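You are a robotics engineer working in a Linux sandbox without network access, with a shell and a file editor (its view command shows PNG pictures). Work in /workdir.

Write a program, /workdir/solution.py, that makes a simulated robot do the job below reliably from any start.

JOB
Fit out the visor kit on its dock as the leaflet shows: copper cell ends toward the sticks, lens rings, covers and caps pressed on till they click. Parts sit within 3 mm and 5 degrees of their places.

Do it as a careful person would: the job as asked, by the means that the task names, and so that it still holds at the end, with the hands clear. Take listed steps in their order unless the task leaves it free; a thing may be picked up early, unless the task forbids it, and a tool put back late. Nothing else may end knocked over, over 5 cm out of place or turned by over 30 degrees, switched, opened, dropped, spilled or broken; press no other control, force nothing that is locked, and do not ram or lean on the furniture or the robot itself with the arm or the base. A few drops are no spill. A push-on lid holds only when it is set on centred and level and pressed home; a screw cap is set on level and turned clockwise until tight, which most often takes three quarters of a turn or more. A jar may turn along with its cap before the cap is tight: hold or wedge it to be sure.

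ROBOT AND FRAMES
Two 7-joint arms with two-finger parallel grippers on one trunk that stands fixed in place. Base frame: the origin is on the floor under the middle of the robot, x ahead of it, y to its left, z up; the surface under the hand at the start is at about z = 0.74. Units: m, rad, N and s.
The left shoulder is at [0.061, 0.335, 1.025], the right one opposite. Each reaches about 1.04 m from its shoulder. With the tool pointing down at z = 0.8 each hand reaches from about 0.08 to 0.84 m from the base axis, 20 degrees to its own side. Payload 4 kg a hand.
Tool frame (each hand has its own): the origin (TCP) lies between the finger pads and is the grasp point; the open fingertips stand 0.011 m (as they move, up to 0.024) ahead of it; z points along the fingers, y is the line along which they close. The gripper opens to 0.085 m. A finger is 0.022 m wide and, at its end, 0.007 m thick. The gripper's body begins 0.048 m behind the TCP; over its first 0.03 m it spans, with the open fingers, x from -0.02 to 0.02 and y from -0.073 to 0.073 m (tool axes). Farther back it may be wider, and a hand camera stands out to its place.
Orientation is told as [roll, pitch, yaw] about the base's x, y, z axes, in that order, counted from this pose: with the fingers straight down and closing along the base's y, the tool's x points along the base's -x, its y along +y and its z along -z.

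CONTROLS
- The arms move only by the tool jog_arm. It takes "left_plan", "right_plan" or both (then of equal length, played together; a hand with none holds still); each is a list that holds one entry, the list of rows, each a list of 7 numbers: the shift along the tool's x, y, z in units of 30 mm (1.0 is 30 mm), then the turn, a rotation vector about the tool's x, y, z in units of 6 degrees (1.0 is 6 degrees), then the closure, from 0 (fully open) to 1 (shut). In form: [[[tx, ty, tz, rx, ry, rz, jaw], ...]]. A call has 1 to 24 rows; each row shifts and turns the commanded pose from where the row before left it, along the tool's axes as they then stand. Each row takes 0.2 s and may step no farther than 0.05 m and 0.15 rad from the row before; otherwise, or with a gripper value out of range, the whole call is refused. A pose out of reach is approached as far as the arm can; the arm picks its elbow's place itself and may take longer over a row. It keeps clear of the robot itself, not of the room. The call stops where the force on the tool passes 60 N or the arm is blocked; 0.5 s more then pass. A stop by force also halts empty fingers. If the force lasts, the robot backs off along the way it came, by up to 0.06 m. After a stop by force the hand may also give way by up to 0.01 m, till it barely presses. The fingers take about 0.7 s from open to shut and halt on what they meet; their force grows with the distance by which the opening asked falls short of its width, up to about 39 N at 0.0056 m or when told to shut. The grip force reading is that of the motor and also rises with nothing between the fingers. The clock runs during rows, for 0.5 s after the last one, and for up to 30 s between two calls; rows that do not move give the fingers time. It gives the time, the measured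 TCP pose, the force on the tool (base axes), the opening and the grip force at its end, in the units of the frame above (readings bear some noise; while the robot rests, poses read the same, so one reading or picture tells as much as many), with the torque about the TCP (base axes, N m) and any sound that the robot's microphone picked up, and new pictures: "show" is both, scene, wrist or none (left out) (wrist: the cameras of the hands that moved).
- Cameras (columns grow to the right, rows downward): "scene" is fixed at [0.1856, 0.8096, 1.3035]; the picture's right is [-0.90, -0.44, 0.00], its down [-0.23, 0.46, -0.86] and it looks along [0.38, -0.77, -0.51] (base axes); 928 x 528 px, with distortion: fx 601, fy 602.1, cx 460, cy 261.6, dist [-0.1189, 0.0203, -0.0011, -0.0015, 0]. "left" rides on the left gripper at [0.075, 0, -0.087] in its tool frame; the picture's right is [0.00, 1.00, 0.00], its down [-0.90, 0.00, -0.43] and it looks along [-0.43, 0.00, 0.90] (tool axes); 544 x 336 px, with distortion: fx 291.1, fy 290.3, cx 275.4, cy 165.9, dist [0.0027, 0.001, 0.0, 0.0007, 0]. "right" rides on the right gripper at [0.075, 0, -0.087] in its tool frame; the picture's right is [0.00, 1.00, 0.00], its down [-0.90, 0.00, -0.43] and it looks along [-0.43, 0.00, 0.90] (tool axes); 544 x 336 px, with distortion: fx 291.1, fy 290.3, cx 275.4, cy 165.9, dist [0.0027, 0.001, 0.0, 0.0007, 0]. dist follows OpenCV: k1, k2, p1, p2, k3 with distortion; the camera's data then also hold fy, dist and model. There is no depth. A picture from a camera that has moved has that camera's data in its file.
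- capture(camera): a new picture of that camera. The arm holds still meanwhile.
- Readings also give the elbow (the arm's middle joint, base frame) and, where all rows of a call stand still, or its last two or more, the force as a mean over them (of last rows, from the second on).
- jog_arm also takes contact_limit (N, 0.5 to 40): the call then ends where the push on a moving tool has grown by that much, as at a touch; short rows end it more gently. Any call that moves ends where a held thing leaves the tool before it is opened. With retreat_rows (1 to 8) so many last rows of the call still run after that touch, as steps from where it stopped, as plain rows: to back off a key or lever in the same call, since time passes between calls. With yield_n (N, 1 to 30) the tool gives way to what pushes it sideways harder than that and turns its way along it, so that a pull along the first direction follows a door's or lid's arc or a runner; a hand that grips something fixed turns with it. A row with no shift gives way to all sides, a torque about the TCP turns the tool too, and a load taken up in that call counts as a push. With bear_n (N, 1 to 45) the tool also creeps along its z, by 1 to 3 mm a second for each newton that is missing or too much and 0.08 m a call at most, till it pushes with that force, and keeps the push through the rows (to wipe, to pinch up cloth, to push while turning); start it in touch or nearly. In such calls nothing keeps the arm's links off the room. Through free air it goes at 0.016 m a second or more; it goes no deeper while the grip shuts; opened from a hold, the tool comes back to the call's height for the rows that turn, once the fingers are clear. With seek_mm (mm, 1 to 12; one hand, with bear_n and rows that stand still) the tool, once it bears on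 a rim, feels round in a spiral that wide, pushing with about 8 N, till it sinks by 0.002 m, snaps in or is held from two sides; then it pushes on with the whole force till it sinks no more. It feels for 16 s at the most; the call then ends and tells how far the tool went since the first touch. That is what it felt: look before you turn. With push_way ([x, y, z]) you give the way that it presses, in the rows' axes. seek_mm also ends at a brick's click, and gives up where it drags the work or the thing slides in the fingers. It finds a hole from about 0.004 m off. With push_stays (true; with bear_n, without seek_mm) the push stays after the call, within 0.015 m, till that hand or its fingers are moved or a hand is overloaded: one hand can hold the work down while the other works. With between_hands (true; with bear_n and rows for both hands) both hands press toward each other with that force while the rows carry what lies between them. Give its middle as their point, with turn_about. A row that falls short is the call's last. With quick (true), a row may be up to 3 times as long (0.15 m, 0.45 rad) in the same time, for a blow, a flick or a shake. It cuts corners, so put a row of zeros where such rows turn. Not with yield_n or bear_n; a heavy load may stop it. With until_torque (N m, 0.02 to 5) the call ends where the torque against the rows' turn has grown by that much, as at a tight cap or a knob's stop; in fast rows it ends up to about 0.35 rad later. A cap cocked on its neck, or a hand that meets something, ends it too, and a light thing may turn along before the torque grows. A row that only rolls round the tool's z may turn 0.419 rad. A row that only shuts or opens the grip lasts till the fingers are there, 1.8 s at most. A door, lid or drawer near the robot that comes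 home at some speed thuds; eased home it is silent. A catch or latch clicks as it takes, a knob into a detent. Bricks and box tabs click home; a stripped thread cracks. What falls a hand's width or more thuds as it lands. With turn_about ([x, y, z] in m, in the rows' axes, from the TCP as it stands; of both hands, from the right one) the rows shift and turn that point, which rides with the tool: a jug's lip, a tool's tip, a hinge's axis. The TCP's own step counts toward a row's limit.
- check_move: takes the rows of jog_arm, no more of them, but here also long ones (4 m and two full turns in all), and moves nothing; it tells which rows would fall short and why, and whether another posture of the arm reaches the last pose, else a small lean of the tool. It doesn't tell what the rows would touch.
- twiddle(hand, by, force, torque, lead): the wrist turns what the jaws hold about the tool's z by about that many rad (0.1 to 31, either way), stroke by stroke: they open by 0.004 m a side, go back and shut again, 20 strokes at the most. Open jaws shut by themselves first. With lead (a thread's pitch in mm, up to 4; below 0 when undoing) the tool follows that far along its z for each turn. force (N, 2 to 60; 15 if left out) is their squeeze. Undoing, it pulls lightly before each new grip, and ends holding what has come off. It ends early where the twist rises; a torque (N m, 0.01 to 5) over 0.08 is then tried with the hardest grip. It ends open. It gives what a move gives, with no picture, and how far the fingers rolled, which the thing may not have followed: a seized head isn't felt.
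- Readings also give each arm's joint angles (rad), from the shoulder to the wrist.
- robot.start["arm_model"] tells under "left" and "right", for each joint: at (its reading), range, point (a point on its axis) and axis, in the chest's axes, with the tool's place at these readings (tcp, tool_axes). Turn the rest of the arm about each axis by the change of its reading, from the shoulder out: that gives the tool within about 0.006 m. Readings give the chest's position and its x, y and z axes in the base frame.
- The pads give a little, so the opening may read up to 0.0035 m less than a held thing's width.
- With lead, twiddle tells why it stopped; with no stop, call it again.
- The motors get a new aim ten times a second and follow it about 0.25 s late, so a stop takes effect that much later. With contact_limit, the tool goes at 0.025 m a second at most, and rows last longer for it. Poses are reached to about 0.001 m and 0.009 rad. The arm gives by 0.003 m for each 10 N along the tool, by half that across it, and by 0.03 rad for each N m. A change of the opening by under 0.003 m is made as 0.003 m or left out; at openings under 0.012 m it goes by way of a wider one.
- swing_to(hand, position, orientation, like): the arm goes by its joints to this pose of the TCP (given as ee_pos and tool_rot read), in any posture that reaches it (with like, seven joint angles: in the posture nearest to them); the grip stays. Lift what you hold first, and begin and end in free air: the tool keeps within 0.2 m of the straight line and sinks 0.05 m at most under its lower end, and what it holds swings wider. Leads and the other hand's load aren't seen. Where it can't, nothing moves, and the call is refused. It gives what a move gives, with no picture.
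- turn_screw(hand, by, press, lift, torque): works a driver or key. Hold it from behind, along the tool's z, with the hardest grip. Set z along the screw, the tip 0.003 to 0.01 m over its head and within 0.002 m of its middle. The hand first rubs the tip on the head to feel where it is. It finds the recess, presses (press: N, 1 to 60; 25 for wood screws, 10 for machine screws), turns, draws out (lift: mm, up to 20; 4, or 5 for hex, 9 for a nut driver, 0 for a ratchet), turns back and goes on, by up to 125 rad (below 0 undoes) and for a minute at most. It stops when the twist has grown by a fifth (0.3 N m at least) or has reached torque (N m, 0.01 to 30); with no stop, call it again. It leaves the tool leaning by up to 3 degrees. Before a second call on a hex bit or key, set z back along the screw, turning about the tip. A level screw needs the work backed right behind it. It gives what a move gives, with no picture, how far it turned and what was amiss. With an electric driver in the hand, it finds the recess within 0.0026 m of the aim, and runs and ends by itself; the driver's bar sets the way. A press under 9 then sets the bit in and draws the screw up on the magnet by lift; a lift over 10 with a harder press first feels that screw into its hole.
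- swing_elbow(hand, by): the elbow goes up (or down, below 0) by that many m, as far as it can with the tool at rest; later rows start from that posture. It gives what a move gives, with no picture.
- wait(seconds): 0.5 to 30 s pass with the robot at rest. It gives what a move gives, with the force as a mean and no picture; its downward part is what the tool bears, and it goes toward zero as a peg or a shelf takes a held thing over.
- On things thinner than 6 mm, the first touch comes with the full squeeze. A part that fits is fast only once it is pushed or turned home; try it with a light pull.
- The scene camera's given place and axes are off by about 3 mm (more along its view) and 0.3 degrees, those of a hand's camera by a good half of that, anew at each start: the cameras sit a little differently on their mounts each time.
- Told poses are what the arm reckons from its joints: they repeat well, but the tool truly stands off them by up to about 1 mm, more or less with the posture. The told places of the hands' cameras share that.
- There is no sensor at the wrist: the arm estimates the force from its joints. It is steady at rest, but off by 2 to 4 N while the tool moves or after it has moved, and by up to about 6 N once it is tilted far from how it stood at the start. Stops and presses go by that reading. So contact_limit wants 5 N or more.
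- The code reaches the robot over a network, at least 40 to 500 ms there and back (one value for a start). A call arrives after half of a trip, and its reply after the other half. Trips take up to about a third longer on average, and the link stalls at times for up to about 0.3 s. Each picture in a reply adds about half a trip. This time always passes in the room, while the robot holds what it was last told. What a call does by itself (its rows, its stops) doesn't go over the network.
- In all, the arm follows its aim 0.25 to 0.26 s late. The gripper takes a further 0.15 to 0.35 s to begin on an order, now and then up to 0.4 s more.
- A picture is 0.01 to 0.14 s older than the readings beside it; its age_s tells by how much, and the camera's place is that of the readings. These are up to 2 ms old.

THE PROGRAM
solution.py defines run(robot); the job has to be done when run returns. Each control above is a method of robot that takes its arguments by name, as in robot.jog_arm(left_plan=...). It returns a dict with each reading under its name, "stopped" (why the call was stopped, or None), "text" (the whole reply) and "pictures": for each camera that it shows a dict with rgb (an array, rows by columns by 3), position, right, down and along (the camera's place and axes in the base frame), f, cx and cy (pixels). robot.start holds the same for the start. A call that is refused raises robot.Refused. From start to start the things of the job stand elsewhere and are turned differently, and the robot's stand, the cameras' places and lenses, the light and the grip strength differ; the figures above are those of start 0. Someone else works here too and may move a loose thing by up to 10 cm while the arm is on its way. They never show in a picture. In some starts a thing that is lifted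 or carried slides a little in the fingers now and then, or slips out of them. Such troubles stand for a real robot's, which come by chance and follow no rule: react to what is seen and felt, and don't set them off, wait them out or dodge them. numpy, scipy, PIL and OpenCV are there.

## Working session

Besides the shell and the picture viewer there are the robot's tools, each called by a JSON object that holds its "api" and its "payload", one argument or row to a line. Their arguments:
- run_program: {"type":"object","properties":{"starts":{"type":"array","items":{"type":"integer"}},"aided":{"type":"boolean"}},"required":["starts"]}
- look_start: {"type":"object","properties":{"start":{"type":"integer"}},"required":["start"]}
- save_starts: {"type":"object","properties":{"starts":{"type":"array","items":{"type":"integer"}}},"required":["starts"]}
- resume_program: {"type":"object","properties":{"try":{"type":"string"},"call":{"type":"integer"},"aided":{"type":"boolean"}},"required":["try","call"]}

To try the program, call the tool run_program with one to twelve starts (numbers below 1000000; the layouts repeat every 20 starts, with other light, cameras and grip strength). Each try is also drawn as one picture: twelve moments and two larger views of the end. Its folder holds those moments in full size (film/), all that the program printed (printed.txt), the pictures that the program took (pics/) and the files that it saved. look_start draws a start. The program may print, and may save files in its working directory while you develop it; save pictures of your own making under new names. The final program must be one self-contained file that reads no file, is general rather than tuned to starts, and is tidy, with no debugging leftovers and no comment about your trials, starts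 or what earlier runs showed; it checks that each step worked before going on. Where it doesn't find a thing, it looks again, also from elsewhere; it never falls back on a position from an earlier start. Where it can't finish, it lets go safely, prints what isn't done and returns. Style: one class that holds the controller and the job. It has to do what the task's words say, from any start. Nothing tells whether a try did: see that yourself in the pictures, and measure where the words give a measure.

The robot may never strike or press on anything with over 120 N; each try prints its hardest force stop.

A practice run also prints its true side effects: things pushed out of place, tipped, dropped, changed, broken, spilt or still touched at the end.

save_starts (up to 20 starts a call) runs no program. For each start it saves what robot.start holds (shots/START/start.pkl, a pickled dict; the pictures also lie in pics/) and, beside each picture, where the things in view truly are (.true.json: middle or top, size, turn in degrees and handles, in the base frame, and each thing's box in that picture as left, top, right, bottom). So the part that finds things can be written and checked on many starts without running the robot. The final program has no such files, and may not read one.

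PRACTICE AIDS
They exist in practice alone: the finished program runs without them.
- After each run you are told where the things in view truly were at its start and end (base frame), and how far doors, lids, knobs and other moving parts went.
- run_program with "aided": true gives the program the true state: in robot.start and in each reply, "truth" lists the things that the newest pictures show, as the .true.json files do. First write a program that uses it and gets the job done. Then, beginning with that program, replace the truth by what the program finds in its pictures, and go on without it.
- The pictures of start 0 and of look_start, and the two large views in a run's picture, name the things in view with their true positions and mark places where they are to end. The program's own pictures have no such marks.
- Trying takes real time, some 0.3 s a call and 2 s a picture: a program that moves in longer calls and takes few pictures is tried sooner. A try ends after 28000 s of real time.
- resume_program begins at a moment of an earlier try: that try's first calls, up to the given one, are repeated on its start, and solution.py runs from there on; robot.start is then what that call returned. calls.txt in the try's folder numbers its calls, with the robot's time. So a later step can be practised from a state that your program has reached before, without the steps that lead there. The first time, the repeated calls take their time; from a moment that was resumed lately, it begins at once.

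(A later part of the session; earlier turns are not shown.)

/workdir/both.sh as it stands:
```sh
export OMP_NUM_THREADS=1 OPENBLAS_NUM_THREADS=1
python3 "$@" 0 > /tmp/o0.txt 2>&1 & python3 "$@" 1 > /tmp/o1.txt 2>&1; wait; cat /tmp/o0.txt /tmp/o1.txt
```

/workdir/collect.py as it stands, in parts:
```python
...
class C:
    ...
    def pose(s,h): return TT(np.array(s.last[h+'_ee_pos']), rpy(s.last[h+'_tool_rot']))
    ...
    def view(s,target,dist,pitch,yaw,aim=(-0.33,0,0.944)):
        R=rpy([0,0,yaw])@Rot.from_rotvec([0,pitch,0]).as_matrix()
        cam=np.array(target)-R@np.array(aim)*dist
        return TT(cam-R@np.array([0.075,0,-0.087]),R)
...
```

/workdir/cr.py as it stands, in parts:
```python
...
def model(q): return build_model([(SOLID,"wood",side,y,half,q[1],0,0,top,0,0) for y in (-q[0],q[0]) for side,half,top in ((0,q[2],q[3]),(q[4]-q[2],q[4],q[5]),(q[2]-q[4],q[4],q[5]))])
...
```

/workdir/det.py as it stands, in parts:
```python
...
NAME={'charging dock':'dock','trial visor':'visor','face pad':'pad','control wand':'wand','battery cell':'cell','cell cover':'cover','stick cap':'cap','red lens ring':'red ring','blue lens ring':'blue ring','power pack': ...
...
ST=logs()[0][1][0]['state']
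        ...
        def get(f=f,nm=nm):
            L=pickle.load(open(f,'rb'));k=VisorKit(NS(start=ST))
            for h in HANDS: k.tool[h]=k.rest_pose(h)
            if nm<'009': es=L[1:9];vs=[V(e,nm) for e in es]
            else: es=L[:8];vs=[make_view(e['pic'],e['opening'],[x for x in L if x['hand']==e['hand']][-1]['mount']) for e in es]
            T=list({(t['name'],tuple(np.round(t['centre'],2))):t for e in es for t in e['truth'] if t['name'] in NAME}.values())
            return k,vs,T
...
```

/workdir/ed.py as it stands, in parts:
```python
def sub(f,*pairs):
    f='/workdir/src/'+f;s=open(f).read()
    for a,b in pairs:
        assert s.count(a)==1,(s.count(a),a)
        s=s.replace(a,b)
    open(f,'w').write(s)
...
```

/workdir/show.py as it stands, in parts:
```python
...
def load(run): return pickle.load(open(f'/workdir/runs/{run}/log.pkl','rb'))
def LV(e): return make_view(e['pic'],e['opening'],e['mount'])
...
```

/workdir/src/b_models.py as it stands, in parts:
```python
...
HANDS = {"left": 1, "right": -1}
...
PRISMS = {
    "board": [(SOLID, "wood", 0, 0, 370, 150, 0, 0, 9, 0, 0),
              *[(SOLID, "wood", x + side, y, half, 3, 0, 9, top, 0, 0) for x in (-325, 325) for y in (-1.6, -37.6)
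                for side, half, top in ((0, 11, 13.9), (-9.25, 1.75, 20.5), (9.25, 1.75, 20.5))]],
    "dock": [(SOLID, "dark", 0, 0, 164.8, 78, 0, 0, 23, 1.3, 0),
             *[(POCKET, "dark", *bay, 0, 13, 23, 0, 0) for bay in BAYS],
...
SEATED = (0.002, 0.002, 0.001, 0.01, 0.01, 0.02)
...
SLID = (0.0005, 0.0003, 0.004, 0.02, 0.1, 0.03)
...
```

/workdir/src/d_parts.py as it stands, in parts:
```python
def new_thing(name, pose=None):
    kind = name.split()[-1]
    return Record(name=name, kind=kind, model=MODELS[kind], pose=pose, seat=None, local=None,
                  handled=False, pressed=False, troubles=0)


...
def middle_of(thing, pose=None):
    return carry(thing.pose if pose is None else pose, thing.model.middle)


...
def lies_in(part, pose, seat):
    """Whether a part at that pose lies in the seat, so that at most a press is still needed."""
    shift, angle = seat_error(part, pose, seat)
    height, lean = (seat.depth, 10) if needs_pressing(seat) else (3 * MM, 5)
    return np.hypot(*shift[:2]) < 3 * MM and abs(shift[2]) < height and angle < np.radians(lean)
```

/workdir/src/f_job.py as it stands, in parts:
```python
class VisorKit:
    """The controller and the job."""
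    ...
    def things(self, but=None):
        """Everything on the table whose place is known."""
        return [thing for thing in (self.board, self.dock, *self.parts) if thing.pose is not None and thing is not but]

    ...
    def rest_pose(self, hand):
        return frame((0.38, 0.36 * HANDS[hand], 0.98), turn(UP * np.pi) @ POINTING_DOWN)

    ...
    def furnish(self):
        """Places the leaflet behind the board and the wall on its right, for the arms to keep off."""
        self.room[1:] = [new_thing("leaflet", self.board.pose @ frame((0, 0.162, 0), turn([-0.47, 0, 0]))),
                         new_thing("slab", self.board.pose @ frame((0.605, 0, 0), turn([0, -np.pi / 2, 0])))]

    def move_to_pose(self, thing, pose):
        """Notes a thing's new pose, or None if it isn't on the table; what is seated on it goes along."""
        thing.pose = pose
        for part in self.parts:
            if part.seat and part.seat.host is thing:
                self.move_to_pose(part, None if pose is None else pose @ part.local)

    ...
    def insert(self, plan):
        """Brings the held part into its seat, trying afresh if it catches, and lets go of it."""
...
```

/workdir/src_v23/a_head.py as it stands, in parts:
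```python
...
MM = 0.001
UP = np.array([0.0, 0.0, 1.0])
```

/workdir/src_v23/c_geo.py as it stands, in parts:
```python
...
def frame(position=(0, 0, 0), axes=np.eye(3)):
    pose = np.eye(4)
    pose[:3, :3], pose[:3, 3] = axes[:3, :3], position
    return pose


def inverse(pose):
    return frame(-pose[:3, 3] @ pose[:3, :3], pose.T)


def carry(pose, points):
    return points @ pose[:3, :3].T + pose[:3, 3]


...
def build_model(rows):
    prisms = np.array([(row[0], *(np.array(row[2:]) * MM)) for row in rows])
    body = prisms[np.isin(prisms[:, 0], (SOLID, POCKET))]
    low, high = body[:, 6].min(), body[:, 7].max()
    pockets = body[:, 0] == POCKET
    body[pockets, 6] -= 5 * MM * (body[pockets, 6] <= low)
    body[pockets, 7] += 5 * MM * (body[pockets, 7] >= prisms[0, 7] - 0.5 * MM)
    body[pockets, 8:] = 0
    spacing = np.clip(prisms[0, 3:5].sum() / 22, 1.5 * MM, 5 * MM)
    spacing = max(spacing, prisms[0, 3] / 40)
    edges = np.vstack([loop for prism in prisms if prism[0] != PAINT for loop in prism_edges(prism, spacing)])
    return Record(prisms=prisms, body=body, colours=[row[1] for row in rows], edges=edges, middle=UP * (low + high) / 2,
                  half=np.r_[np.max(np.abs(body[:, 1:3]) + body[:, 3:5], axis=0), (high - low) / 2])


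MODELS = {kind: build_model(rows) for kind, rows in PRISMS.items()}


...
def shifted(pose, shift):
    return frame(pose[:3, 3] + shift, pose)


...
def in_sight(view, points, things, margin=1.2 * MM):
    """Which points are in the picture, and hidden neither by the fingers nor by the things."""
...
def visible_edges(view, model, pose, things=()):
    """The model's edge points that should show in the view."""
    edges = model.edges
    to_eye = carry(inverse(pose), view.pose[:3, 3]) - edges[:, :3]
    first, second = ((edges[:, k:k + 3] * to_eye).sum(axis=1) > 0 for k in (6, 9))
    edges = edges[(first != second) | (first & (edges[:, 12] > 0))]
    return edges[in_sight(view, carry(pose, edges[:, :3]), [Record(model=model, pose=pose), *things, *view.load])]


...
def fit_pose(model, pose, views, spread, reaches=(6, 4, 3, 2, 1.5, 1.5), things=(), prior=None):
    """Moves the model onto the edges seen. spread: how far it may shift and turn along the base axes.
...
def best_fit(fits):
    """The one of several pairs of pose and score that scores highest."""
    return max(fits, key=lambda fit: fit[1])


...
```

View /workdir/v/a.png

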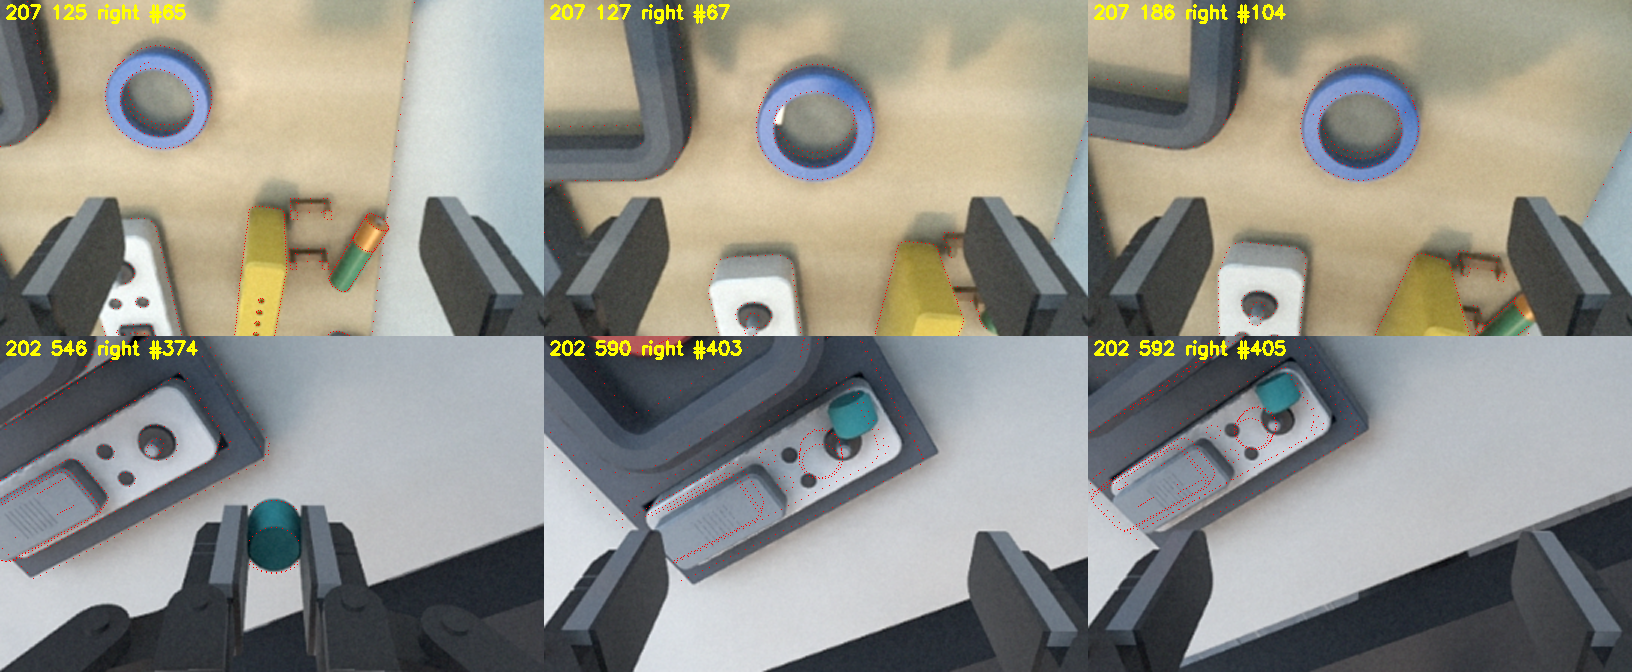

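```bash
cd /workdir
python3 - <<'E'
import glob,re,numpy as np,collections
R=collections.defaultdict(list);H=collections.defaultdict(list);G=collections.defaultdict(list)
for f in sorted(glob.glob('runs/02[0-4]*/notes.txt')):
    cur=None;run=f.split('/')[1].replace('start','')
    for l in open(f):
        m=re.match(r'(\d+) plan (.*?) (left|right) \S+ \S+ (\S+) (\S+)',l)
        if m: cur=m[2];lean=float(m[5])
        m=re.match(r'(\d+) (relocated|hover) (\D+) ([\d.]+)',l)
        if m: R[m[2],m[3]].append((float(m[4]),run+':'+m[1]))
        m=re.match(r'(\d+) hold \[(.*?)\] \[(.*?)\] (\S+) (\S+) 0 0 (\S+)',l)
        if m:
            H[cur].append(float(m[4]))
            if m[5]=='SLID': print(run,cur,l.strip())
        m=re.match(r'(\d+) gripped (\S+)',l)
        if m and cur=='visor': G[round(lean,-1)].append(float(m[2]))
for k in sorted(R): print(k,len(R[k]),np.percentile([a for a,_ in R[k]],[5,50]).round(2),sorted(R[k])[:5])
for k in H: print(k,len(H[k]),np.percentile(H[k],[0,5,25,50,75]).round(2))
for k in G: print(k,sorted(G[k]))
E
cat hb.py | head -40; cat show.py; cat lib.py
```

```text
020_43 blue ring 138 hold [-0.02 -0.03 -5.25] [ 0.14 -0.11 -0.  ] 0.54 SLID 0 0 0.73
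020_47 pad 226 hold [-0.2  -0.02 -0.61] [-0.09 -1.   -0.15] 0.43 SLID 0 0 0.61
020_47 pad 229 hold [-0.3   0.06  1.71] [-0.18 -2.9  -0.08] 0.43 SLID 0 0 0.69
020_50 pad 343 hold [ 0.04 -0.67  9.87] [ 0.04  0.18 -0.21] 0.48 SLID 0 0 0.67
020_58 cover 1048 hold [-0.01 -0.22  1.59] [-0.68 -5.68  0.51] 0.65 SLID 0 0 0.78
020_58 cover 1088 hold [ 0.86 -0.02  0.72] [-0.23  1.24  0.36] 0.59 SLID 0 0 0.72
021_76 cover 615 hold [ 0.19 -0.14  0.93] [-0.45 -3.67  0.32] 0.62 SLID 0 0 0.74
021_76 cap 783 hold [-0.89 -0.01  0.38] [ 0.    0.32 -0.  ] 0.48 SLID 0 0 0.63
021_77 cell 392 hold [ 0.21 -0.15 -0.12] [1.15 4.21 0.57] 0.79 SLID 0 0 0.9
021_78 cover 561 hold [-0.24  0.    0.29] [ 0.18 -0.15  0.12] 0.61 SLID 0 0 0.73
022_81 visor 209 hold [ 0.25 -0.08  1.93] [-0.01  0.69  0.03] 0.52 SLID 0 0 0.62
023_105 cover 714 hold [-1.33  0.29  2.39] [-0.33 -3.5   0.71] 0.66 SLID 0 0 0.76
024_201 visor 210 hold [-1.09 -0.21  2.06] [-0.02 -0.04  0.33] 0.54 SLID 0 0 0.66
024_202 cap 549 hold [-7.18  0.07  9.94] [ 0.16 -5.41  0.01] 0.47 SLID 0 0 0.58
024_203 cap 686 hold [ 0.   -0.04  0.03] [-0.12  0.5  -0.  ] 0.66 SLID 0 0 0.79
024_204 cap 709 hold [-7.29 -0.05  8.3 ] [  0.12 -20.87   0.17] 0.52 SLID 0 0 0.62
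('hover', 'blue ring') 51 [0.43 0.63] [(0.0011, '020_48:120'), (0.0012, '024_209:151'), (0.4, '020_48:136'), (0.46, '022_93:148'), (0.47, '023_109:138')]
('hover', 'cap') 75 [0.62 0.77] [(0.33, '020_58:1119'), (0.38, '021_65:574'), (0.52, '022_93:1085'), (0.62, '024_200:615'), (0.62, '024_203:761')]
('hover', 'cell') 96 [0.73 0.8 ] [(0.56, '022_81:678'), (0.67, '024_208:486'), (0.71, '020_48:1138'), (0.71, '024_204:490'), (0.72, '024_203:515')]
('hover', 'cover') 61 [0.54 0.7 ] [(0.47, '021_65:477'), (0.53, '023_109:975'), (0.53, '024_202:450'), (0.54, '020_50:625'), (0.54, '024_200:457')]
('hover', 'pack') 41 [0.73 0.93] [(0.44, '021_65:800'), (0.48, '023_105:1198'), (0.73, '024_205:1205'), (0.76, '023_109:1223'), (0.85, '024_203:803')]
('hover', 'pad') 40 [0.48 0.58] [(0.41, '022_91:633'), (0.45, '023_109:442'), (0.48, '020_50:334'), (0.48, '022_91:524'), (0.48, '024_208:226')]
('hover', 'red ring') 43 [0.65 0.73] [(0.0423, '024_201:289'), (0.48, '023_108:368'), (0.65, '024_208:178'), (0.67, '021_76:202'), (0.67, '022_93:326')]
('hover', 'visor') 48 [0.67 0.74] [(0.0337, '021_63:88'), (0.64, '024_208:91'), (0.67, '021_76:90'), (0.68, '023_109:89'), (0.69, '021_68:82')]
('hover', 'wand') 83 [0.49 0.68] [(0.0091, '024_203:340'), (0.0216, '024_206:308'), (0.07, '023_104:642'), (0.35, '024_209:1197'), (0.49, '020_57:614')]
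('relocated', 'blue ring') 60 [0.3  0.61] [(0.24, '024_207:191'), (0.25, '024_207:186'), (0.29, '024_207:127'), (0.3, '024_207:132'), (0.32, '023_109:131')]
('relocated', 'cap') 89 [0.71 0.81] [(0.49, '020_58:1111'), (0.65, '023_104:1114'), (0.67, '022_93:1075'), (0.69, '020_47:648'), (0.71, '020_58:1207')]
('relocated', 'cell') 111 [0.2  0.75] [(0.12, '021_77:313'), (0.12, '021_77:318'), (0.15, '024_209:3056'), (0.15, '024_209:3082'), (0.18, '024_209:2879')]
('relocated', 'cover') 65 [0.56 0.66] [(0.51, '024_208:586'), (0.54, '021_65:470'), (0.55, '024_205:579'), (0.56, '021_65:465'), (0.56, '021_68:544')]
('relocated', 'pack') 43 [0.65 0.9 ] [(0.62, '024_208:762'), (0.64, '021_65:787'), (0.65, '022_93:1302'), (0.67, '023_105:1184'), (0.67, '024_205:1013')]
('relocated', 'pad') 40 [0.44 0.62] [(0.36, '022_91:619'), (0.38, '020_54:213'), (0.44, '023_109:408'), (0.46, '022_91:508'), (0.49, '020_50:322')]
('relocated', 'red ring') 44 [0.64 0.74] [(0.57, '023_108:350'), (0.63, '020_58:160'), (0.64, '023_105:345'), (0.65, '022_91:212'), (0.67, '022_93:393')]
('relocated', 'visor') 50 [0.64 0.76] [(0.56, '024_208:87'), (0.57, '023_109:82'), (0.62, '020_43:77'), (0.67, '020_52:76'), (0.68, '022_91:80')]
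('relocated', 'wand') 89 [0.46 0.7 ] [(0.0589, '024_203:350'), (0.0598, '024_203:345'), (0.19, '023_108:685'), (0.19, '023_108:706'), (0.43, '024_209:1171')]
visor 76 [0.52 0.58 0.63 0.68 0.71]
blue ring 72 [0.54 0.71 0.78 0.8  0.82]
red ring 70 [0.65 0.67 0.74 0.77 0.8 ]
pad 66 [0.43 0.55 0.59 0.66 0.73]
wand 136 [0.56 0.61 0.71 0.77 0.8 ]
cell 200 [0.57 0.76 0.83 0.87 0.91]
cover 106 [0.53 0.57 0.62 0.67 0.74]
cap 111 [0.11 0.48 0.57 0.72 0.78]
pack 48 [0.81 0.87 0.9  0.96 0.99]
10.0 [0.0399, 0.04, 0.04, 0.04, 0.04, 0.04, 0.04, 0.04, 0.04, 0.04, 0.04, 0.04, 0.04, 0.0401, 0.0402]
0.0 [0.0399, 0.0399, 0.0399, 0.04, 0.04, 0.04, 0.04, 0.04, 0.04, 0.04, 0.04, 0.04, 0.04, 0.04, 0.04, 0.0401, 0.0401, 0.0402]
20.0 [0.0399, 0.0399, 0.0399, 0.04, 0.04, 0.04, 0.0402, 0.0443, 0.0445, 0.0445, 0.0445, 0.0448, 0.0448, 0.0449]
"""carry sequences with truth: list real slides"""
from lib import *
W={'visor':'trial visor','pad':'face pad','wand':'control wand','cell':'battery cell','cover':'cell cover','cap':'stick cap','red ring':'red lens ring','blue ring':'blue lens ring','pack':'power pack'}
def carries(pref):
    for d in sorted(g for p in pref.split(',') for g in glob.glob(f'/workdir/runs/{p}*')):
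        if not os.path.exists(d+'/log.pkl'): continue
        L=pickle.load(open(d+'/log.pkl','rb'));seq=[]
        for e in L+[dict(hold=None)]:
            if seq and (not e.get('hold') or e['hold'][0]!=seq[0]['hold'][0]): yield d.split('/')[-1],seq;seq=[]
            if e.get('hold') and e.get('truth'): seq.append(e)
def true_hold(e):
    v=make_view(e['pic'],e['opening'],e['mount']);p=new_thing(e['hold'][0]);w=v.tool@e['hold'][1];m=middle_of(p,w)
    T=sorted([u for u in e['truth'] if u['name']==W[p.name]],key=lambda u:np.linalg.norm(u['centre']-m))
    return v,p,(T[0] if T else None)
if __name__=='__main__':
    import collections;S=collections.defaultdict(list)
    for run,seq in carries('011,012,013,014,015,016,017'):
        nom=seq[0]['hold'][1];out=[]
        for e in seq:
            v,p,u=true_hold(e)
            if not u: continue
            w=v.tool@nom;d=(u['centre']-middle_of(p,w))@v.tool[:3,:3]/MM
            t=np.degrees(tilt_of(w[:3,:3]@own_up(p.kind)));out.append((round(e['t']),d.round(1),round(t),u['tilt']))
        if not out: continue
        S[p.kind].append(np.r_[out[0][1],out[0][3]-out[0][2]])
        if any(np.linalg.norm(o[1])>2.6 or abs(o[2]-o[3])>3 for o in out): print(run,p.name,*['%d %s %d>%d |'%o for o in out[:4]])
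    for k,v in S.items(): print(k,len(v),np.median(v,0),1.48*np.median(np.abs(v-np.median(v,0)),0))
from lib import *
def load(run): return pickle.load(open(f'/workdir/runs/{run}/log.pkl','rb'))
def LV(e): return make_view(e['pic'],e['opening'],e['mount'])
def sheet(run,ts,cols=3,g=0.75,zoom=1):
    L=load(run);ims=[]
    for t in ts:
        e=min(L,key=lambda e:abs(e['t']-t));im=(255*(e['pic']['rgb'][:,:,::-1]/255.)**g).astype(np.uint8)
        if zoom>1:
            w,h=544//zoom,336//zoom;im=cv2.resize(im[190-h//2:190+h//2,275-w//2:275+w//2],(544,336),interpolation=cv2.INTER_CUBIC)
        ims.append(cv2.putText(np.ascontiguousarray(im),'%.0f %s #%d'%(e['t'],e['hand'],e['n']),(5,18),0,0.6,(0,255,255),2))
    grid(ims,'/workdir/v/a.png',cols)
if __name__=='__main__': sheet(sys.argv[1],[float(x) for x in sys.argv[2:]],zoom=int(os.environ.get('Z',1)))
import pickle,glob,numpy as np,cv2,sys,time,os
from vw import grid
np.set_printoptions(precision=2,suppress=True,linewidth=200)
for _f in sorted(glob.glob('/workdir/src/[a-f]_*.py')): exec(compile(open(_f).read(),_f,'exec'))
KIND={'charging dock':'dock','trial visor':'visor','face pad':'pad','control wand':'wand','battery cell':'cell','cell cover':'cover','stick cap':'cap','red lens ring':'ring','blue lens ring':'ring','power pack':'pack'}
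def logs(): return [(f.split('/')[-2],pickle.load(open(f,'rb'))) for f in sorted(glob.glob('/workdir/runs/00[78]*/log.pkl'))]
def V(e): return make_view(e['pic'],e['state'][e['hand']+'_opening'])
def tpose(t):
    k=KIND[t['name']];R=turn([0,0,np.radians(t['yaw'])])
    if k=='cell': R=R@turn([-np.pi/2,0,0]);h=0.025
    else: h=t['size'][2]/2
    return frame(np.array(t['centre'])-R[:,2]*h,R)
def draw(view,items,half=None,out=500,g=0.6,txt='',bodies=()):
    P=np.vstack([project(view,carry(p,m.edges[:,:3])) for m,p in items[:1]])
    c=(P.min(0)+P.max(0))/2;half=half or (P.max(0)-P.min(0)).max()/2+10;f=out/2/half
    M=np.array([[f,0,out/2-f*c[0]],[0,f,out/2-f*c[1]]])
    im=cv2.warpAffine(view.image[:,:,::-1].copy(),M,(out,out),flags=cv2.INTER_CUBIC)
    im=(255*(np.clip(im,0,255)/255)**g).astype(np.uint8)
    for m,p in items:
        E=visible_edges(view,m,p,bodies)
        if not len(E): continue
        for u in project(view,carry(p,E[:,:3]))*f+M[:,2]: cv2.circle(im,(int(u[0]*16),int(u[1]*16)),16,(0,0,255),-1,cv2.LINE_AA,4)
    return cv2.putText(im,str(txt),(5,18),0,0.55,(0,255,255),2)
JAWS=frame(axes=turn([-np.pi/2,0,0]))
MOUNTS=pickle.load(open('/workdir/mounts.pkl','rb')) if os.path.exists('/workdir/mounts.pkl') else {}
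def V(e,nm=None): return make_view(e['pic'],e['state'][e['hand']+'_opening'],MOUNTS.get((nm,e['hand']),CAMERA_IN_TOOL))
def jawview(L,h):
    es=[e for e in L[1:9] if e['hand']==h];v=make_view(es[0]['pic'])
    v.image=np.mean([make_view(e['pic']).image for e in es],axis=0);v.pose=CAMERA_IN_TOOL;return v
```

```bash
cd /workdir && grep -v "cand\|refine\|peak\|FOUND" runs/024_start204/notes.txt | cut -c1-130 | awk '$1>=695 && $1<=790'; Z=3 O=1 python3 ms.py 024_204:709 024_204:712 024_204:735 024_202:549 024_202:551 024_203:686
```

```text
709 hold [-7.29 -0.05  8.3 ] [  0.12 -20.87   0.17] 0.52 SLID 0 0 0.62
709 host wand [ 0.36 -0.02  0.87] [0.37 0.01 0.28] 0.89
712 hold [ 0.04  0.03 -0.08] [ 0.01 -0.14  0.06] 0.56 or 0 0 0.56
712 host wand [ 0.02  0.07 -0.1 ] [ 0.43 -0.04  0.01] 0.73
716     touch(stop0) [ 0.46  0.96 -1.63] [-0.1, -1.2, -0.2] 0.0159  {}
719     press1 [ 1.56  0.86 -4.53] [-2.2, 0.2, 12.0] 0.0159  {}
722     press22 [ 2.36  1.46 -5.03] [-1.1, 0.9, 21.9] 0.0159  {}
724     press32 [ 3.36  3.76 -7.33] [-2.5, 3.4, 30.0] 0.0159  {}
728     eased [  1.66   2.76 -10.13] [1.0, 1.2, 3.5] 0.0183  {}
740     ftouch [ 0.55 -0.79  5.68] [-0.5, 1.0, 1.4] 0.0 stopped in row 8 (left hand): the force on the tool changed  {'stopped in 
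742     fpress15 [ 0.55 -0.19 -0.62] [-3.2, 1.4, 14.5] 0.0  {'heard': 'snap'}
746     feased [ 0.45 -0.09 -0.42] [1.0, 1.2, 3.1] 0.0  {}
748 plan cap right 3.79 0.014 False 28.0 34.0
769 relocated cap 0.73 [ 1.36 -0.19  0.1 ] [ 0. -0. -1.]
780 hover cap 0.75
784 gripped 0.0159 46.6 [0.1, 0.1, 0.8] [-0.16  0.01 -0.15]
```

View /workdir/v/a.png

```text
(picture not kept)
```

```bash
cd /workdir && cp -r src src_v24 && cat fb.py | head -40; sed -n 1,25p det.py; cat ed.py; ls runs | cut -d_ -f1 | uniq -c | tail -8
```

```text
"""fb.py HALF [RUNPREFIX]: searches each lost part in the first survey after its loss, against the truth"""
from sv import *
import re;det.VERB=int(os.environ.get('VERB',0))
INV={v:k for k,v in NAME.items()}
def cases(prefix):
    for d in sorted(g for p in prefix.split(',') for g in glob.glob(f'runs/{p}*')):
        for l in open(d+'/notes.txt'):
            m=re.match(r'(\d+) LOSE (.*) \[(.*)\]',l)
            if m: yield d[5:].replace('start',''),int(m[1]),m[2],np.array(m[3].split(),float)/1000
def case(run,t,name,at):
    L=pickle.load(open(f'runs/{run.replace("_","_start")}/log.pkl','rb'));ts=[e['t'] for e in L if e['t']>t+1][:8]
    k,vs,es=state(run,ts[0],ts[-1]);th=min([p for p in k.parts if p.name==name and p.pose is not None],key=lambda p:np.linalg.norm(middle_of(p)-at))
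    if th.seat: th.seat.done=False;th.seat=None
    th.handled=True;th.left_at=middle_of(th)[:2];th.pose=None;others=[middle_of(p) for p in k.parts if p.name==name and p.pose is not None]
    T=[u for e in es for u in e['truth'] if u['name']==INV[name] and all(np.linalg.norm(u['centre']-o)>.008 for o in others)]
    return k,vs,th,(T[-1] if T else None)
if __name__=='__main__':
  sel=sys.argv[-1]
  for i,(run,t,name,at) in enumerate(cases(os.environ.get('R','022'))):
    if not (i%2==int(sel) if sel in('0','1') else sel=='%s:%d'%(run,t)): continue
    k,vs,th,T=case(run,t,name,at);t0=time.time();pose,sc=k.search(th,vs)
    if pose is None or T is None: print(run,t,name,'none',sc,T and T['centre']);continue
    pose=right_way_round(th,pose,vs);err=np.linalg.norm(middle_of(th,pose)-T['centre'])*1000;tilt=np.degrees(tilt_of(pose[:3,:3]@own_up(th.kind)))
    bad=err>5 or sc<FOUND or (th.kind!='cell' and abs(tilt-T['tilt'])>10)
    if bad or not os.environ.get('Q'): print('%s:%d'%(run,t),name,'%.2f err %.0f tilt %.0f/%d %.0fs'%(sc,err,tilt,T['tilt'],time.time()-t0),'BAD'*bool(bad))
    if sel not in '01': grid([draw(v,[(th.model,pose)],out=400,half=max(45,th.model.half.max()*1100),bodies=k.things(th)) for v in vs if in_sight(v,np.array([T['centre']]),[]).all()][:4],'v/a.png',4)
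from show import *
from types import SimpleNamespace as NS
NAME={'charging dock':'dock','trial visor':'visor','face pad':'pad','control wand':'wand','battery cell':'cell','cell cover':'cover','stick cap':'cap','red lens ring':'red ring','blue lens ring':'blue ring','power pack':'pack','visor kit board':'board'}
VERB=int(os.environ.get('VERB',0));SC={}
def note(s,*a):
    if a[0]=='FOUND': SC.setdefault(a[1],[]).append(a[2])
    if VERB: print(*[round(float(x),2) if isinstance(x,(float,np.floating)) else x for x in a])
VisorKit.note=note
ST=logs()[0][1][0]['state']
def surveys():
    for f in sorted(glob.glob('runs/00[78]*/log.pkl')+glob.glob('runs/01[27]*/log.pkl')):
        nm=f.split('/')[1]
        def get(f=f,nm=nm):
            L=pickle.load(open(f,'rb'));k=VisorKit(NS(start=ST))
            for h in HANDS: k.tool[h]=k.rest_pose(h)
            if nm<'009': es=L[1:9];vs=[V(e,nm) for e in es]
            else: es=L[:8];vs=[make_view(e['pic'],e['opening'],[x for x in L if x['hand']==e['hand']][-1]['mount']) for e in es]
            T=list({(t['name'],tuple(np.round(t['centre'],2))):t for e in es for t in e['truth'] if t['name'] in NAME}.values())
            return k,vs,T
        yield nm,get
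def compare(k,T):
    out=[];seen={}
    for th in [k.board,k.dock,*sorted(k.parts,key=lambda part:(part.kind=="cover",-part.model.half.max()))]:
        i=seen[th.name]=seen.get(th.name,-1)+1;sc=SC[th.name][i]
        if th.pose is None: out.append(f'!{th.name} none');continue
def sub(f,*pairs):
    f='/workdir/src/'+f;s=open(f).read()
    for a,b in pairs:
        assert s.count(a)==1,(s.count(a),a)
        s=s.replace(a,b)
    open(f,'w').write(s)
def span(f,a,b,new):
    f='/workdir/src/'+f;s=open(f).read();i=s.index(a);j=s.index(b,i) if b else len(s)
    open(f,'w').write(s[:i]+new+s[j:])
      8 017
      1 018
      1 019
      8 020
      8 021
      6 022
      6 023
     10 024
```

```bash
cd /workdir && cat sv.py; grep -n "^[0-9]* \(plan\|hold\|host\|seated\|gripped\)" runs/024_start204/notes.txt | awk -F: '{print $2}' | awk '$1>680 && $1<712' | cut -c1-100
```

```text
"""sv.py RUN_start t0 t1 name: verbose search of a thing on the views between t0 and t1, things as known at t1+"""
from det import *
import det
det.VERB=1
def state(run,t0,t1,tk=None):
    L=pickle.load(open(f'runs/{run.split("_")[0]}_start{run.split("_")[1]}/log.pkl','rb'));es=[e for e in L if t0<=e['t']<=t1]
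    k=VisorKit(NS(start=ST));free=[k.board,k.dock,*k.parts]
    for h in HANDS: k.tool[h]=k.rest_pose(h)
    for n,p in ([e for e in L if e['t']>=tk][0] if tk else es[-1])['things']: [t for t in free if t.name==n and t.pose is None][0].pose=p
    k.furnish()
    for s in k.seats:
        for p in k.parts:
            if p.name==s.name and not p.seat and not s.done and p.pose is not None and s.host.pose is not None and lies_in(p,p.pose,s): p.seat=s;s.done=True;p.handled=True;p.local=inverse(s.host.pose)@p.pose
    return k,[make_view(e['pic'],e['opening'],e['mount']) for e in es],es
if __name__=='__main__':
    k,vs,es=state(sys.argv[1],float(sys.argv[2]),float(sys.argv[3]));th=[p for p in k.parts if p.name==sys.argv[4]][int(sys.argv[5])]
    th.handled=bool(int(os.environ.get('H',1)));print(len(vs),middle_of(th),[(u['centre'],u['yaw'],u['tilt']) for u in es[-1]['truth'] if NAME.get(u['name'])==th.name])
    pose,sc=k.search(th,vs);print(sc,middle_of(th,pose))
    ims=[draw(v,[(th.model,pose)],out=400,bodies=k.things(th)) for v in vs if in_sight(v,middle_of(th,pose)[None],[]).all()];grid(ims[:4],'v/a.png',4)
694 gripped 0.0159 46.4 [0.2, 1.5, 0.9] [-0.64 -0.59 -0.51]
709 hold [-7.29 -0.05  8.3 ] [  0.12 -20.87   0.17] 0.52 SLID 0 0 0.62
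709 host wand [ 0.36 -0.02  0.87] [0.37 0.01 0.28] 0.89
```

```bash
cd /workdir && python3 - <<'E'
from ed import *
sub('c_geo.py',
('''    return Record(prisms=prisms, body=body, colours=[row[1] for row in rows], edges=edges, middle=UP * (low + high) / 2,
                  half=np.r_[np.max(np.abs(body[:, 1:3]) + body[:, 3:5], axis=0), (high - low) / 2])


MODELS = {kind: build_model(rows) for kind, rows in PRISMS.items()}
''','''    model = Record(prisms=prisms, body=body, colours=[row[1] for row in rows], middle=UP * (low + high) / 2,
                   edges=edges, half=np.r_[np.max(np.abs(body[:, 1:3]) + body[:, 3:5], axis=0), (high - low) / 2])
    model.members = [(model, np.eye(4))]
    return model


MODELS = {kind: build_model(rows) for kind, rows in PRISMS.items()}


def moved_edges(edges, pose):
    ways = edges[:, 3:12].reshape(-1, 3) @ pose[:3, :3].T
    return np.c_[carry(pose, edges[:, :3]), ways.reshape(-1, 9), edges[:, 12]]


def joined(things):
    """One model of several things that move as one, in the first one's frame."""
    members = [(thing.model, inverse(things[0].pose) @ thing.pose) for thing in things]
    edges = np.vstack([moved_edges(model.edges, place) for model, place in members])
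    return Record(members=members, edges=edges, middle=things[0].model.middle)
'''),
('''    return edges[in_sight(view, carry(pose, edges[:, :3]), [Record(model=model, pose=pose), *things, *view.load])]''',
'''    own = [Record(model=member, pose=pose @ place) for member, place in model.members]
    return edges[in_sight(view, carry(pose, edges[:, :3]), [*own, *things, *view.load])]'''))
E
cat > rb.py <<'E'
"""rb.py HALF: replays the host fits of logged runs with several methods, against the truth"""
from det import *
import re,collections,functools
INV={v:k for k,v in NAME.items()}
def kit_at(e):
    k=VisorKit(NS(start=ST));free=[k.board,k.dock,*k.parts]
    for h in HANDS: k.tool[h]=k.rest_pose(h)
    for n,p in e['things']: [t for t in free if t.name==n and t.pose is None][0].pose=p
    k.furnish()
    for s in k.seats:
        for p in k.parts:
            if p.name==s.name and not p.seat and not s.done and p.pose is not None and s.host.pose is not None and lies_in(p,p.pose,s): p.seat=s;s.done=True;p.handled=True;p.local=inverse(s.host.pose)@p.pose
    return k
def cases(prefix,half=None):
    for i,d in enumerate(sorted(g for p in prefix.split(',') for g in glob.glob(f'runs/{p}*'))):
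        if half is not None and i%2!=half: continue
        L=pickle.load(open(d+'/log.pkl','rb'));N=[l for l in open(d+'/notes.txt') if re.match(r'\d+ (host|seated|hold) ',l)]
        for j,l in enumerate(N):
            m=re.match(r'(\d+) host (\w+) \[(.*?)\] \[.*?\] (\S+)',l)
            if not m: continue
            n=max(q for q,e in enumerate(L) if e['t']<int(m[1])+.51);e=L[n];es=[e]
            for f in L[n-1:n-(3 if e['hold'] else 2):-1]:
                if f['hand']!=e['hand'] or bool(f['hold'])!=bool(e['hold']) or es[0]['t']-f['t']>8: break
                es.insert(0,f)
            s=re.match(r'\d+ seated ([a-z ]+?) [\[\d]',N[j+1]) if j+1<len(N) and not e['hold'] else None
            yield NS(run=d[5:].replace('start',''),t=int(m[1]),host=m[2],es=es,seated=s and s[1],line=N[j+1].strip() if s else '')
def setup(c):
    e=c.es[-1];k=kit_at(e);vs=[LV(f) for f in c.es]
    if e['hold']:
        for v in vs: v.load=[Record(model=new_thing(e['hold'][0]).model,pose=v.tool@e['hold'][1])]
    near=lambda T:min(T,key=lambda p:np.linalg.norm((middle_of(p)-vs[-1 if e['hold'] else 0].tool[:3,3])[:2]),default=None)
    host=near([p for p in k.things() if p.name==c.host]);part=None
    if c.seated:
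        part=near([p for p in k.parts if p.name==c.seated and p.seat])
        if part: part.seat.done=False
    return k,vs,host,part
def truth(c,th):
    T=[u for f in c.es for u in f['truth'] or () if u['name']==INV[th.name] and np.linalg.norm(u['centre']-middle_of(th))<.02]
    return T[-1] if T else None
def fit_group(k,group,vs,reaches=(6,4,3,2,1.5,1.5)):
    return fit_pose(joined(group),group[0].pose,vs,SEATED,reaches,[t for t in k.things() if not any(t is g for g in group)])
def riders(k,h): return [h]+[x for p in k.parts if p.seat and p.seat.host is h and p.seat.done for x in riders(k,p)]
def m_old(k,h,vs): return fit_group(k,[h],vs)
def m_rid(k,h,vs): return fit_group(k,riders(k,h),vs)
def m_two(k,h,vs,reaches=(4,3,2,1.5)):
    p,s=fit_group(k,riders(k,k.dock),vs,(8,6,4,3,2,1.5));k.move_to_pose(k.dock,p)
    return fit_group(k,riders(k,h),vs,reaches) if h is not k.dock else (p,s)
if __name__=='__main__':
    R=[];rng=np.random.default_rng(0)
    for c in cases(os.environ.get('R','020,021,024'),int(sys.argv[1])):
        if rng.random()>(1 if c.host=='visor' else .5): continue
        k,vs,h,part=setup(c)
        if h is None: continue
        T=truth(c,h);d0=k.dock.pose;h0=h.pose;row=[]
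        shifts=[np.zeros(3),rng.normal(size=3)*(2,2,1)*MM]
        for m in (m_old,m_rid,m_two):
            out=[]
            for s in shifts:
                k.move_to_pose(k.dock,shifted(d0,s));p,sh=m(k,h,vs);out.append(np.r_[middle_of(h,p),sh])
            row.append(out)
        R.append((c.run,c.t,c.host,c.es[-1]['hold'][0] if c.es[-1]['hold'] else 'look '+str(c.seated),np.array(row),T and np.array(T['centre'])))
    pickle.dump(R,open(f'/tmp/rb{sys.argv[1]}.pkl','wb'))
E
time bash both.sh rb.py; cat > rb2.py <<'E'
import pickle,numpy as np,collections
np.set_printoptions(precision=2,suppress=True,linewidth=200)
R=pickle.load(open('/tmp/rb0.pkl','rb'))+pickle.load(open('/tmp/rb1.pkl','rb'));G=collections.defaultdict(list)
for r in R: G[r[2],r[3].replace('blue ','').replace('red ','')].append(r)
for g,rs in sorted(G.items()):
    A=np.array([r[4] for r in rs]);d=np.linalg.norm(A[:,:,0,:3]-A[:,:,1,:3],axis=-1)*1000
    E=np.array([(r[4][:,0,:3]-r[5])*1000 for r in rs if r[5] is not None])
    if not len(E): continue
    E=E-np.median(E[:,2],axis=0)*(0,0,1)
    print(g,len(rs),'unstable>1.5',(d>1.5).sum(0),'rms',np.sqrt((E**2).sum(-1).mean(0)),'max',np.linalg.norm(E,axis=-1).max(0),'share min',A[:,:,0,3].min(0),'med',np.median(A[:,:,0,3],0))
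for r in R:
    if r[0]=='024_208' and r[2]=='visor': print(r[1],r[3],(r[4][:,0,:3]*1000).round(1).tolist(),r[4][:,0,3])
E
python3 rb2.py
```

```text
('dock', 'look pack') 9 unstable>1.5 [2 2 2] rms [1.12 1.53 1.56] max [1.66 2.24 2.33] share min [0.65 0.43 0.43] med [0.83 0.56 0.57]
('dock', 'look visor') 11 unstable>1.5 [0 0 0] rms [1.39 1.39 1.4 ] max [2.39 2.39 2.41] share min [0.72 0.72 0.72] med [0.84 0.84 0.84]
('dock', 'look wand') 31 unstable>1.5 [3 5 4] rms [1.42 1.6  1.6 ] max [2.26 2.78 2.81] share min [0.57 0.48 0.48] med [0.85 0.74 0.74]
('dock', 'pack') 23 unstable>1.5 [3 3 2] rms [1.16 1.63 1.73] max [1.73 2.61 2.68] share min [0.65 0.41 0.43] med [0.74 0.56 0.55]
('dock', 'visor') 26 unstable>1.5 [8 8 6] rms [1.35 1.35 1.44] max [2.2  2.2  2.21] share min [0.62 0.62 0.62] med [0.74 0.74 0.74]
('dock', 'wand') 61 unstable>1.5 [18 16 12] rms [1.29 1.42 1.43] max [2.57 2.61 2.61] share min [0.54 0.44 0.47] med [0.8  0.71 0.72]
('visor', 'look pad') 27 unstable>1.5 [9 2 1] rms [1.34 1.18 1.28] max [2.06 2.14 2.55] share min [0.16 0.23 0.26] med [0.69 0.82 0.82]
('visor', 'pad') 54 unstable>1.5 [19  9  5] rms [1.15 1.08 1.09] max [1.94 2.27 1.91] share min [0.35 0.31 0.65] med [0.76 0.83 0.83]
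('visor', 'ring') 104 unstable>1.5 [42 35 10] rms [1.2  1.19 1.17] max [3.84 3.59 2.85] share min [0.35 0.3  0.37] med [0.73 0.73 0.73]
('wand', 'cap') 44 unstable>1.5 [2 1 1] rms [1.24 1.28 1.33] max [1.87 1.95 2.06] share min [0.66 0.59 0.61] med [0.84 0.79 0.79]
('wand', 'cell') 86 unstable>1.5 [19 19  7] rms [1.44 1.44 1.45] max [3.33 3.33 3.57] share min [0.13 0.13 0.14] med [0.83 0.83 0.83]
('wand', 'cover') 49 unstable>1.5 [6 7 5] rms [1.29 1.36 1.55] max [3.02 3.64 3.85] share min [0.54 0.35 0.3 ] med [0.67 0.53 0.55]
('wand', 'look cell') 22 unstable>1.5 [1 1 1] rms [1.11 1.11 1.09] max [2.81 2.81 2.8 ] share min [0.72 0.72 0.68] med [0.82 0.82 0.81]
146 blue ring [[583.6, -17.8, 790.8], [583.6, -17.8, 790.8], [583.6, -17.8, 790.8]] [0.72 0.72 0.71]
149 blue ring [[583.5, -17.8, 790.9], [583.5, -17.8, 790.9], [583.5, -17.8, 790.9]] [0.68 0.68 0.69]
194 red ring [[584.8, -16.5, 790.4], [584.8, -16.4, 790.4], [584.8, -16.5, 790.4]] [0.74 0.68 0.68]
196 red ring [[584.8, -16.4, 790.6], [584.8, -16.4, 790.6], [584.8, -16.4, 790.6]] [0.73 0.69 0.69]
236 pad [[583.5, -16.7, 792.7], [584.0, -16.9, 791.6], [584.1, -16.8, 791.5]] [0.53 0.65 0.66]
240 pad [[583.3, -15.3, 793.1], [584.1, -16.8, 791.4], [584.1, -17.0, 791.5]] [0.35 0.65 0.65]
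270 look pad [[583.4, -9.9, 793.2], [583.6, -9.8, 792.1], [583.8, -9.4, 791.4]] [0.16 0.23 0.26]
real	3m39.517s
user	6m51.820s
sys	0m2.857s
```

```bash
cd /workdir && python3 - <<'E'
s=open('rb.py').read()
a=s.index('def riders');b=s.index("if __name__")
s=s[:a]+'''def riders(k,h,clicks=False): return [h]+[x for p in k.parts if p.seat and p.seat.host is h and p.seat.done and p.kind!='cell' and (p.seat.clicks or not clicks) for x in riders(k,p,clicks)]
def multi(k,group,vs,shifts,reaches):
    m=joined(group);o=[t for t in k.things() if not any(t is g for g in group)]
    return best_fit(fit_pose(m,shifted(group[0].pose,(*s,0)),vs,SEATED,reaches,o) for s in shifts)
CROSS=np.array([(0,0),(4,4),(-4,4),(4,-4),(-4,-4)])*MM
def m_old(k,h,vs):
    p,s=multi(k,riders(k,k.dock),vs,[(0,0)],(16,11,8,6,4,3));k.move_to_pose(k.dock,p)
    return multi(k,riders(k,h,True),vs,[(0,0)],(4,3,2,1.5))
def m_rid(k,h,vs):
    p,s=multi(k,riders(k,k.dock),vs,CROSS,(8,5,3,2));k.move_to_pose(k.dock,p)
    return multi(k,riders(k,h,True),vs,[(0,0)],(4,3,2,1.5))
def m_two(k,h,vs):
    p,s=multi(k,riders(k,k.dock),vs,[(0,0)],(16,11,8,6,4,3));k.move_to_pose(k.dock,p)
    return multi(k,riders(k,h,True),vs,[(0,0),*CROSS[1:]*.4],(4,3,2,1.5))
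'''+s[b:]
s=s.replace("(1 if c.host=='visor' else .5)","(.7 if c.host=='visor' else .35)").replace("rng.normal(size=3)*(2,2,1)*MM","rng.normal(size=3)*(2.5,2.5,1)*MM")
open('rb.py','w').write(s)
E
time bash both.sh rb.py; python3 rb2.py
```

```text
('dock', 'look pack') 4 unstable>1.5 [0 3 0] rms [2.09 3.58 1.44] max [3.01 4.7  1.89] share min [0.67 0.63 0.82] med [0.75 0.69 0.88]
('dock', 'look visor') 5 unstable>1.5 [0 0 0] rms [1.94 1.94 1.94] max [2.33 2.33 2.33] share min [0.8 0.8 0.8] med [0.88 0.88 0.88]
('dock', 'look wand') 20 unstable>1.5 [0 0 0] rms [1.32 1.32 1.34] max [1.9  1.91 1.91] share min [0.64 0.56 0.68] med [0.83 0.82 0.86]
('dock', 'pack') 9 unstable>1.5 [0 0 0] rms [1.11 1.12 1.12] max [1.5  1.5  1.56] share min [0.66 0.65 0.67] med [0.71 0.71 0.73]
('dock', 'visor') 18 unstable>1.5 [4 3 4] rms [1.43 1.45 1.44] max [2.28 2.27 2.3 ] share min [0.54 0.64 0.65] med [0.73 0.74 0.74]
('dock', 'wand') 38 unstable>1.5 [1 1 1] rms [1.32 1.32 1.31] max [2.46 2.46 2.45] share min [0.61 0.61 0.61] med [0.79 0.79 0.8 ]
('visor', 'look pad') 15 unstable>1.5 [0 0 0] rms [1.12 1.13 1.14] max [1.88 1.89 1.88] share min [0.75 0.7  0.75] med [0.82 0.81 0.83]
('visor', 'pad') 38 unstable>1.5 [2 0 1] rms [1.15 1.15 1.14] max [1.88 1.88 1.88] share min [0.65 0.65 0.66] med [0.83 0.83 0.84]
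('visor', 'ring') 68 unstable>1.5 [2 4 1] rms [1.15 1.14 1.15] max [2.12 2.11 2.2 ] share min [0.56 0.56 0.57] med [0.73 0.73 0.74]
('wand', 'cap') 40 unstable>1.5 [2 0 2] rms [1.33 1.34 1.32] max [2.32 2.32 2.32] share min [0.59 0.62 0.65] med [0.79 0.79 0.79]
('wand', 'cell') 57 unstable>1.5 [1 0 2] rms [1.51 1.52 1.46] max [3.48 3.48 3.21] share min [0.16 0.16 0.18] med [0.81 0.8  0.82]
('wand', 'cover') 36 unstable>1.5 [0 2 0] rms [1.58 1.49 1.46] max [3.19 2.8  2.74] share min [0.41 0.41 0.42] med [0.65 0.65 0.65]
('wand', 'look cell') 18 unstable>1.5 [0 0 0] rms [1.11 1.12 1.12] max [2.43 2.43 2.44] share min [0.73 0.72 0.73] med [0.79 0.79 0.8 ]
146 blue ring [[583.6, -17.8, 790.8], [583.6, -17.8, 790.8], [583.6, -17.8, 790.8]] [0.71 0.71 0.72]
149 blue ring [[583.5, -17.8, 790.9], [583.5, -17.8, 790.9], [583.5, -17.8, 790.9]] [0.69 0.69 0.7 ]
194 red ring [[584.8, -16.5, 790.5], [584.8, -16.5, 790.5], [584.8, -16.5, 790.5]] [0.67 0.68 0.68]
236 pad [[584.1, -16.8, 791.5], [584.1, -16.8, 791.5], [584.2, -16.7, 791.4]] [0.65 0.65 0.66]
270 look pad [[584.0, -16.9, 790.3], [584.3, -16.7, 789.9], [583.9, -16.9, 790.4]] [0.75 0.7  0.75]
real	7m45.522s
user	15m4.744s
sys	0m2.051s
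```

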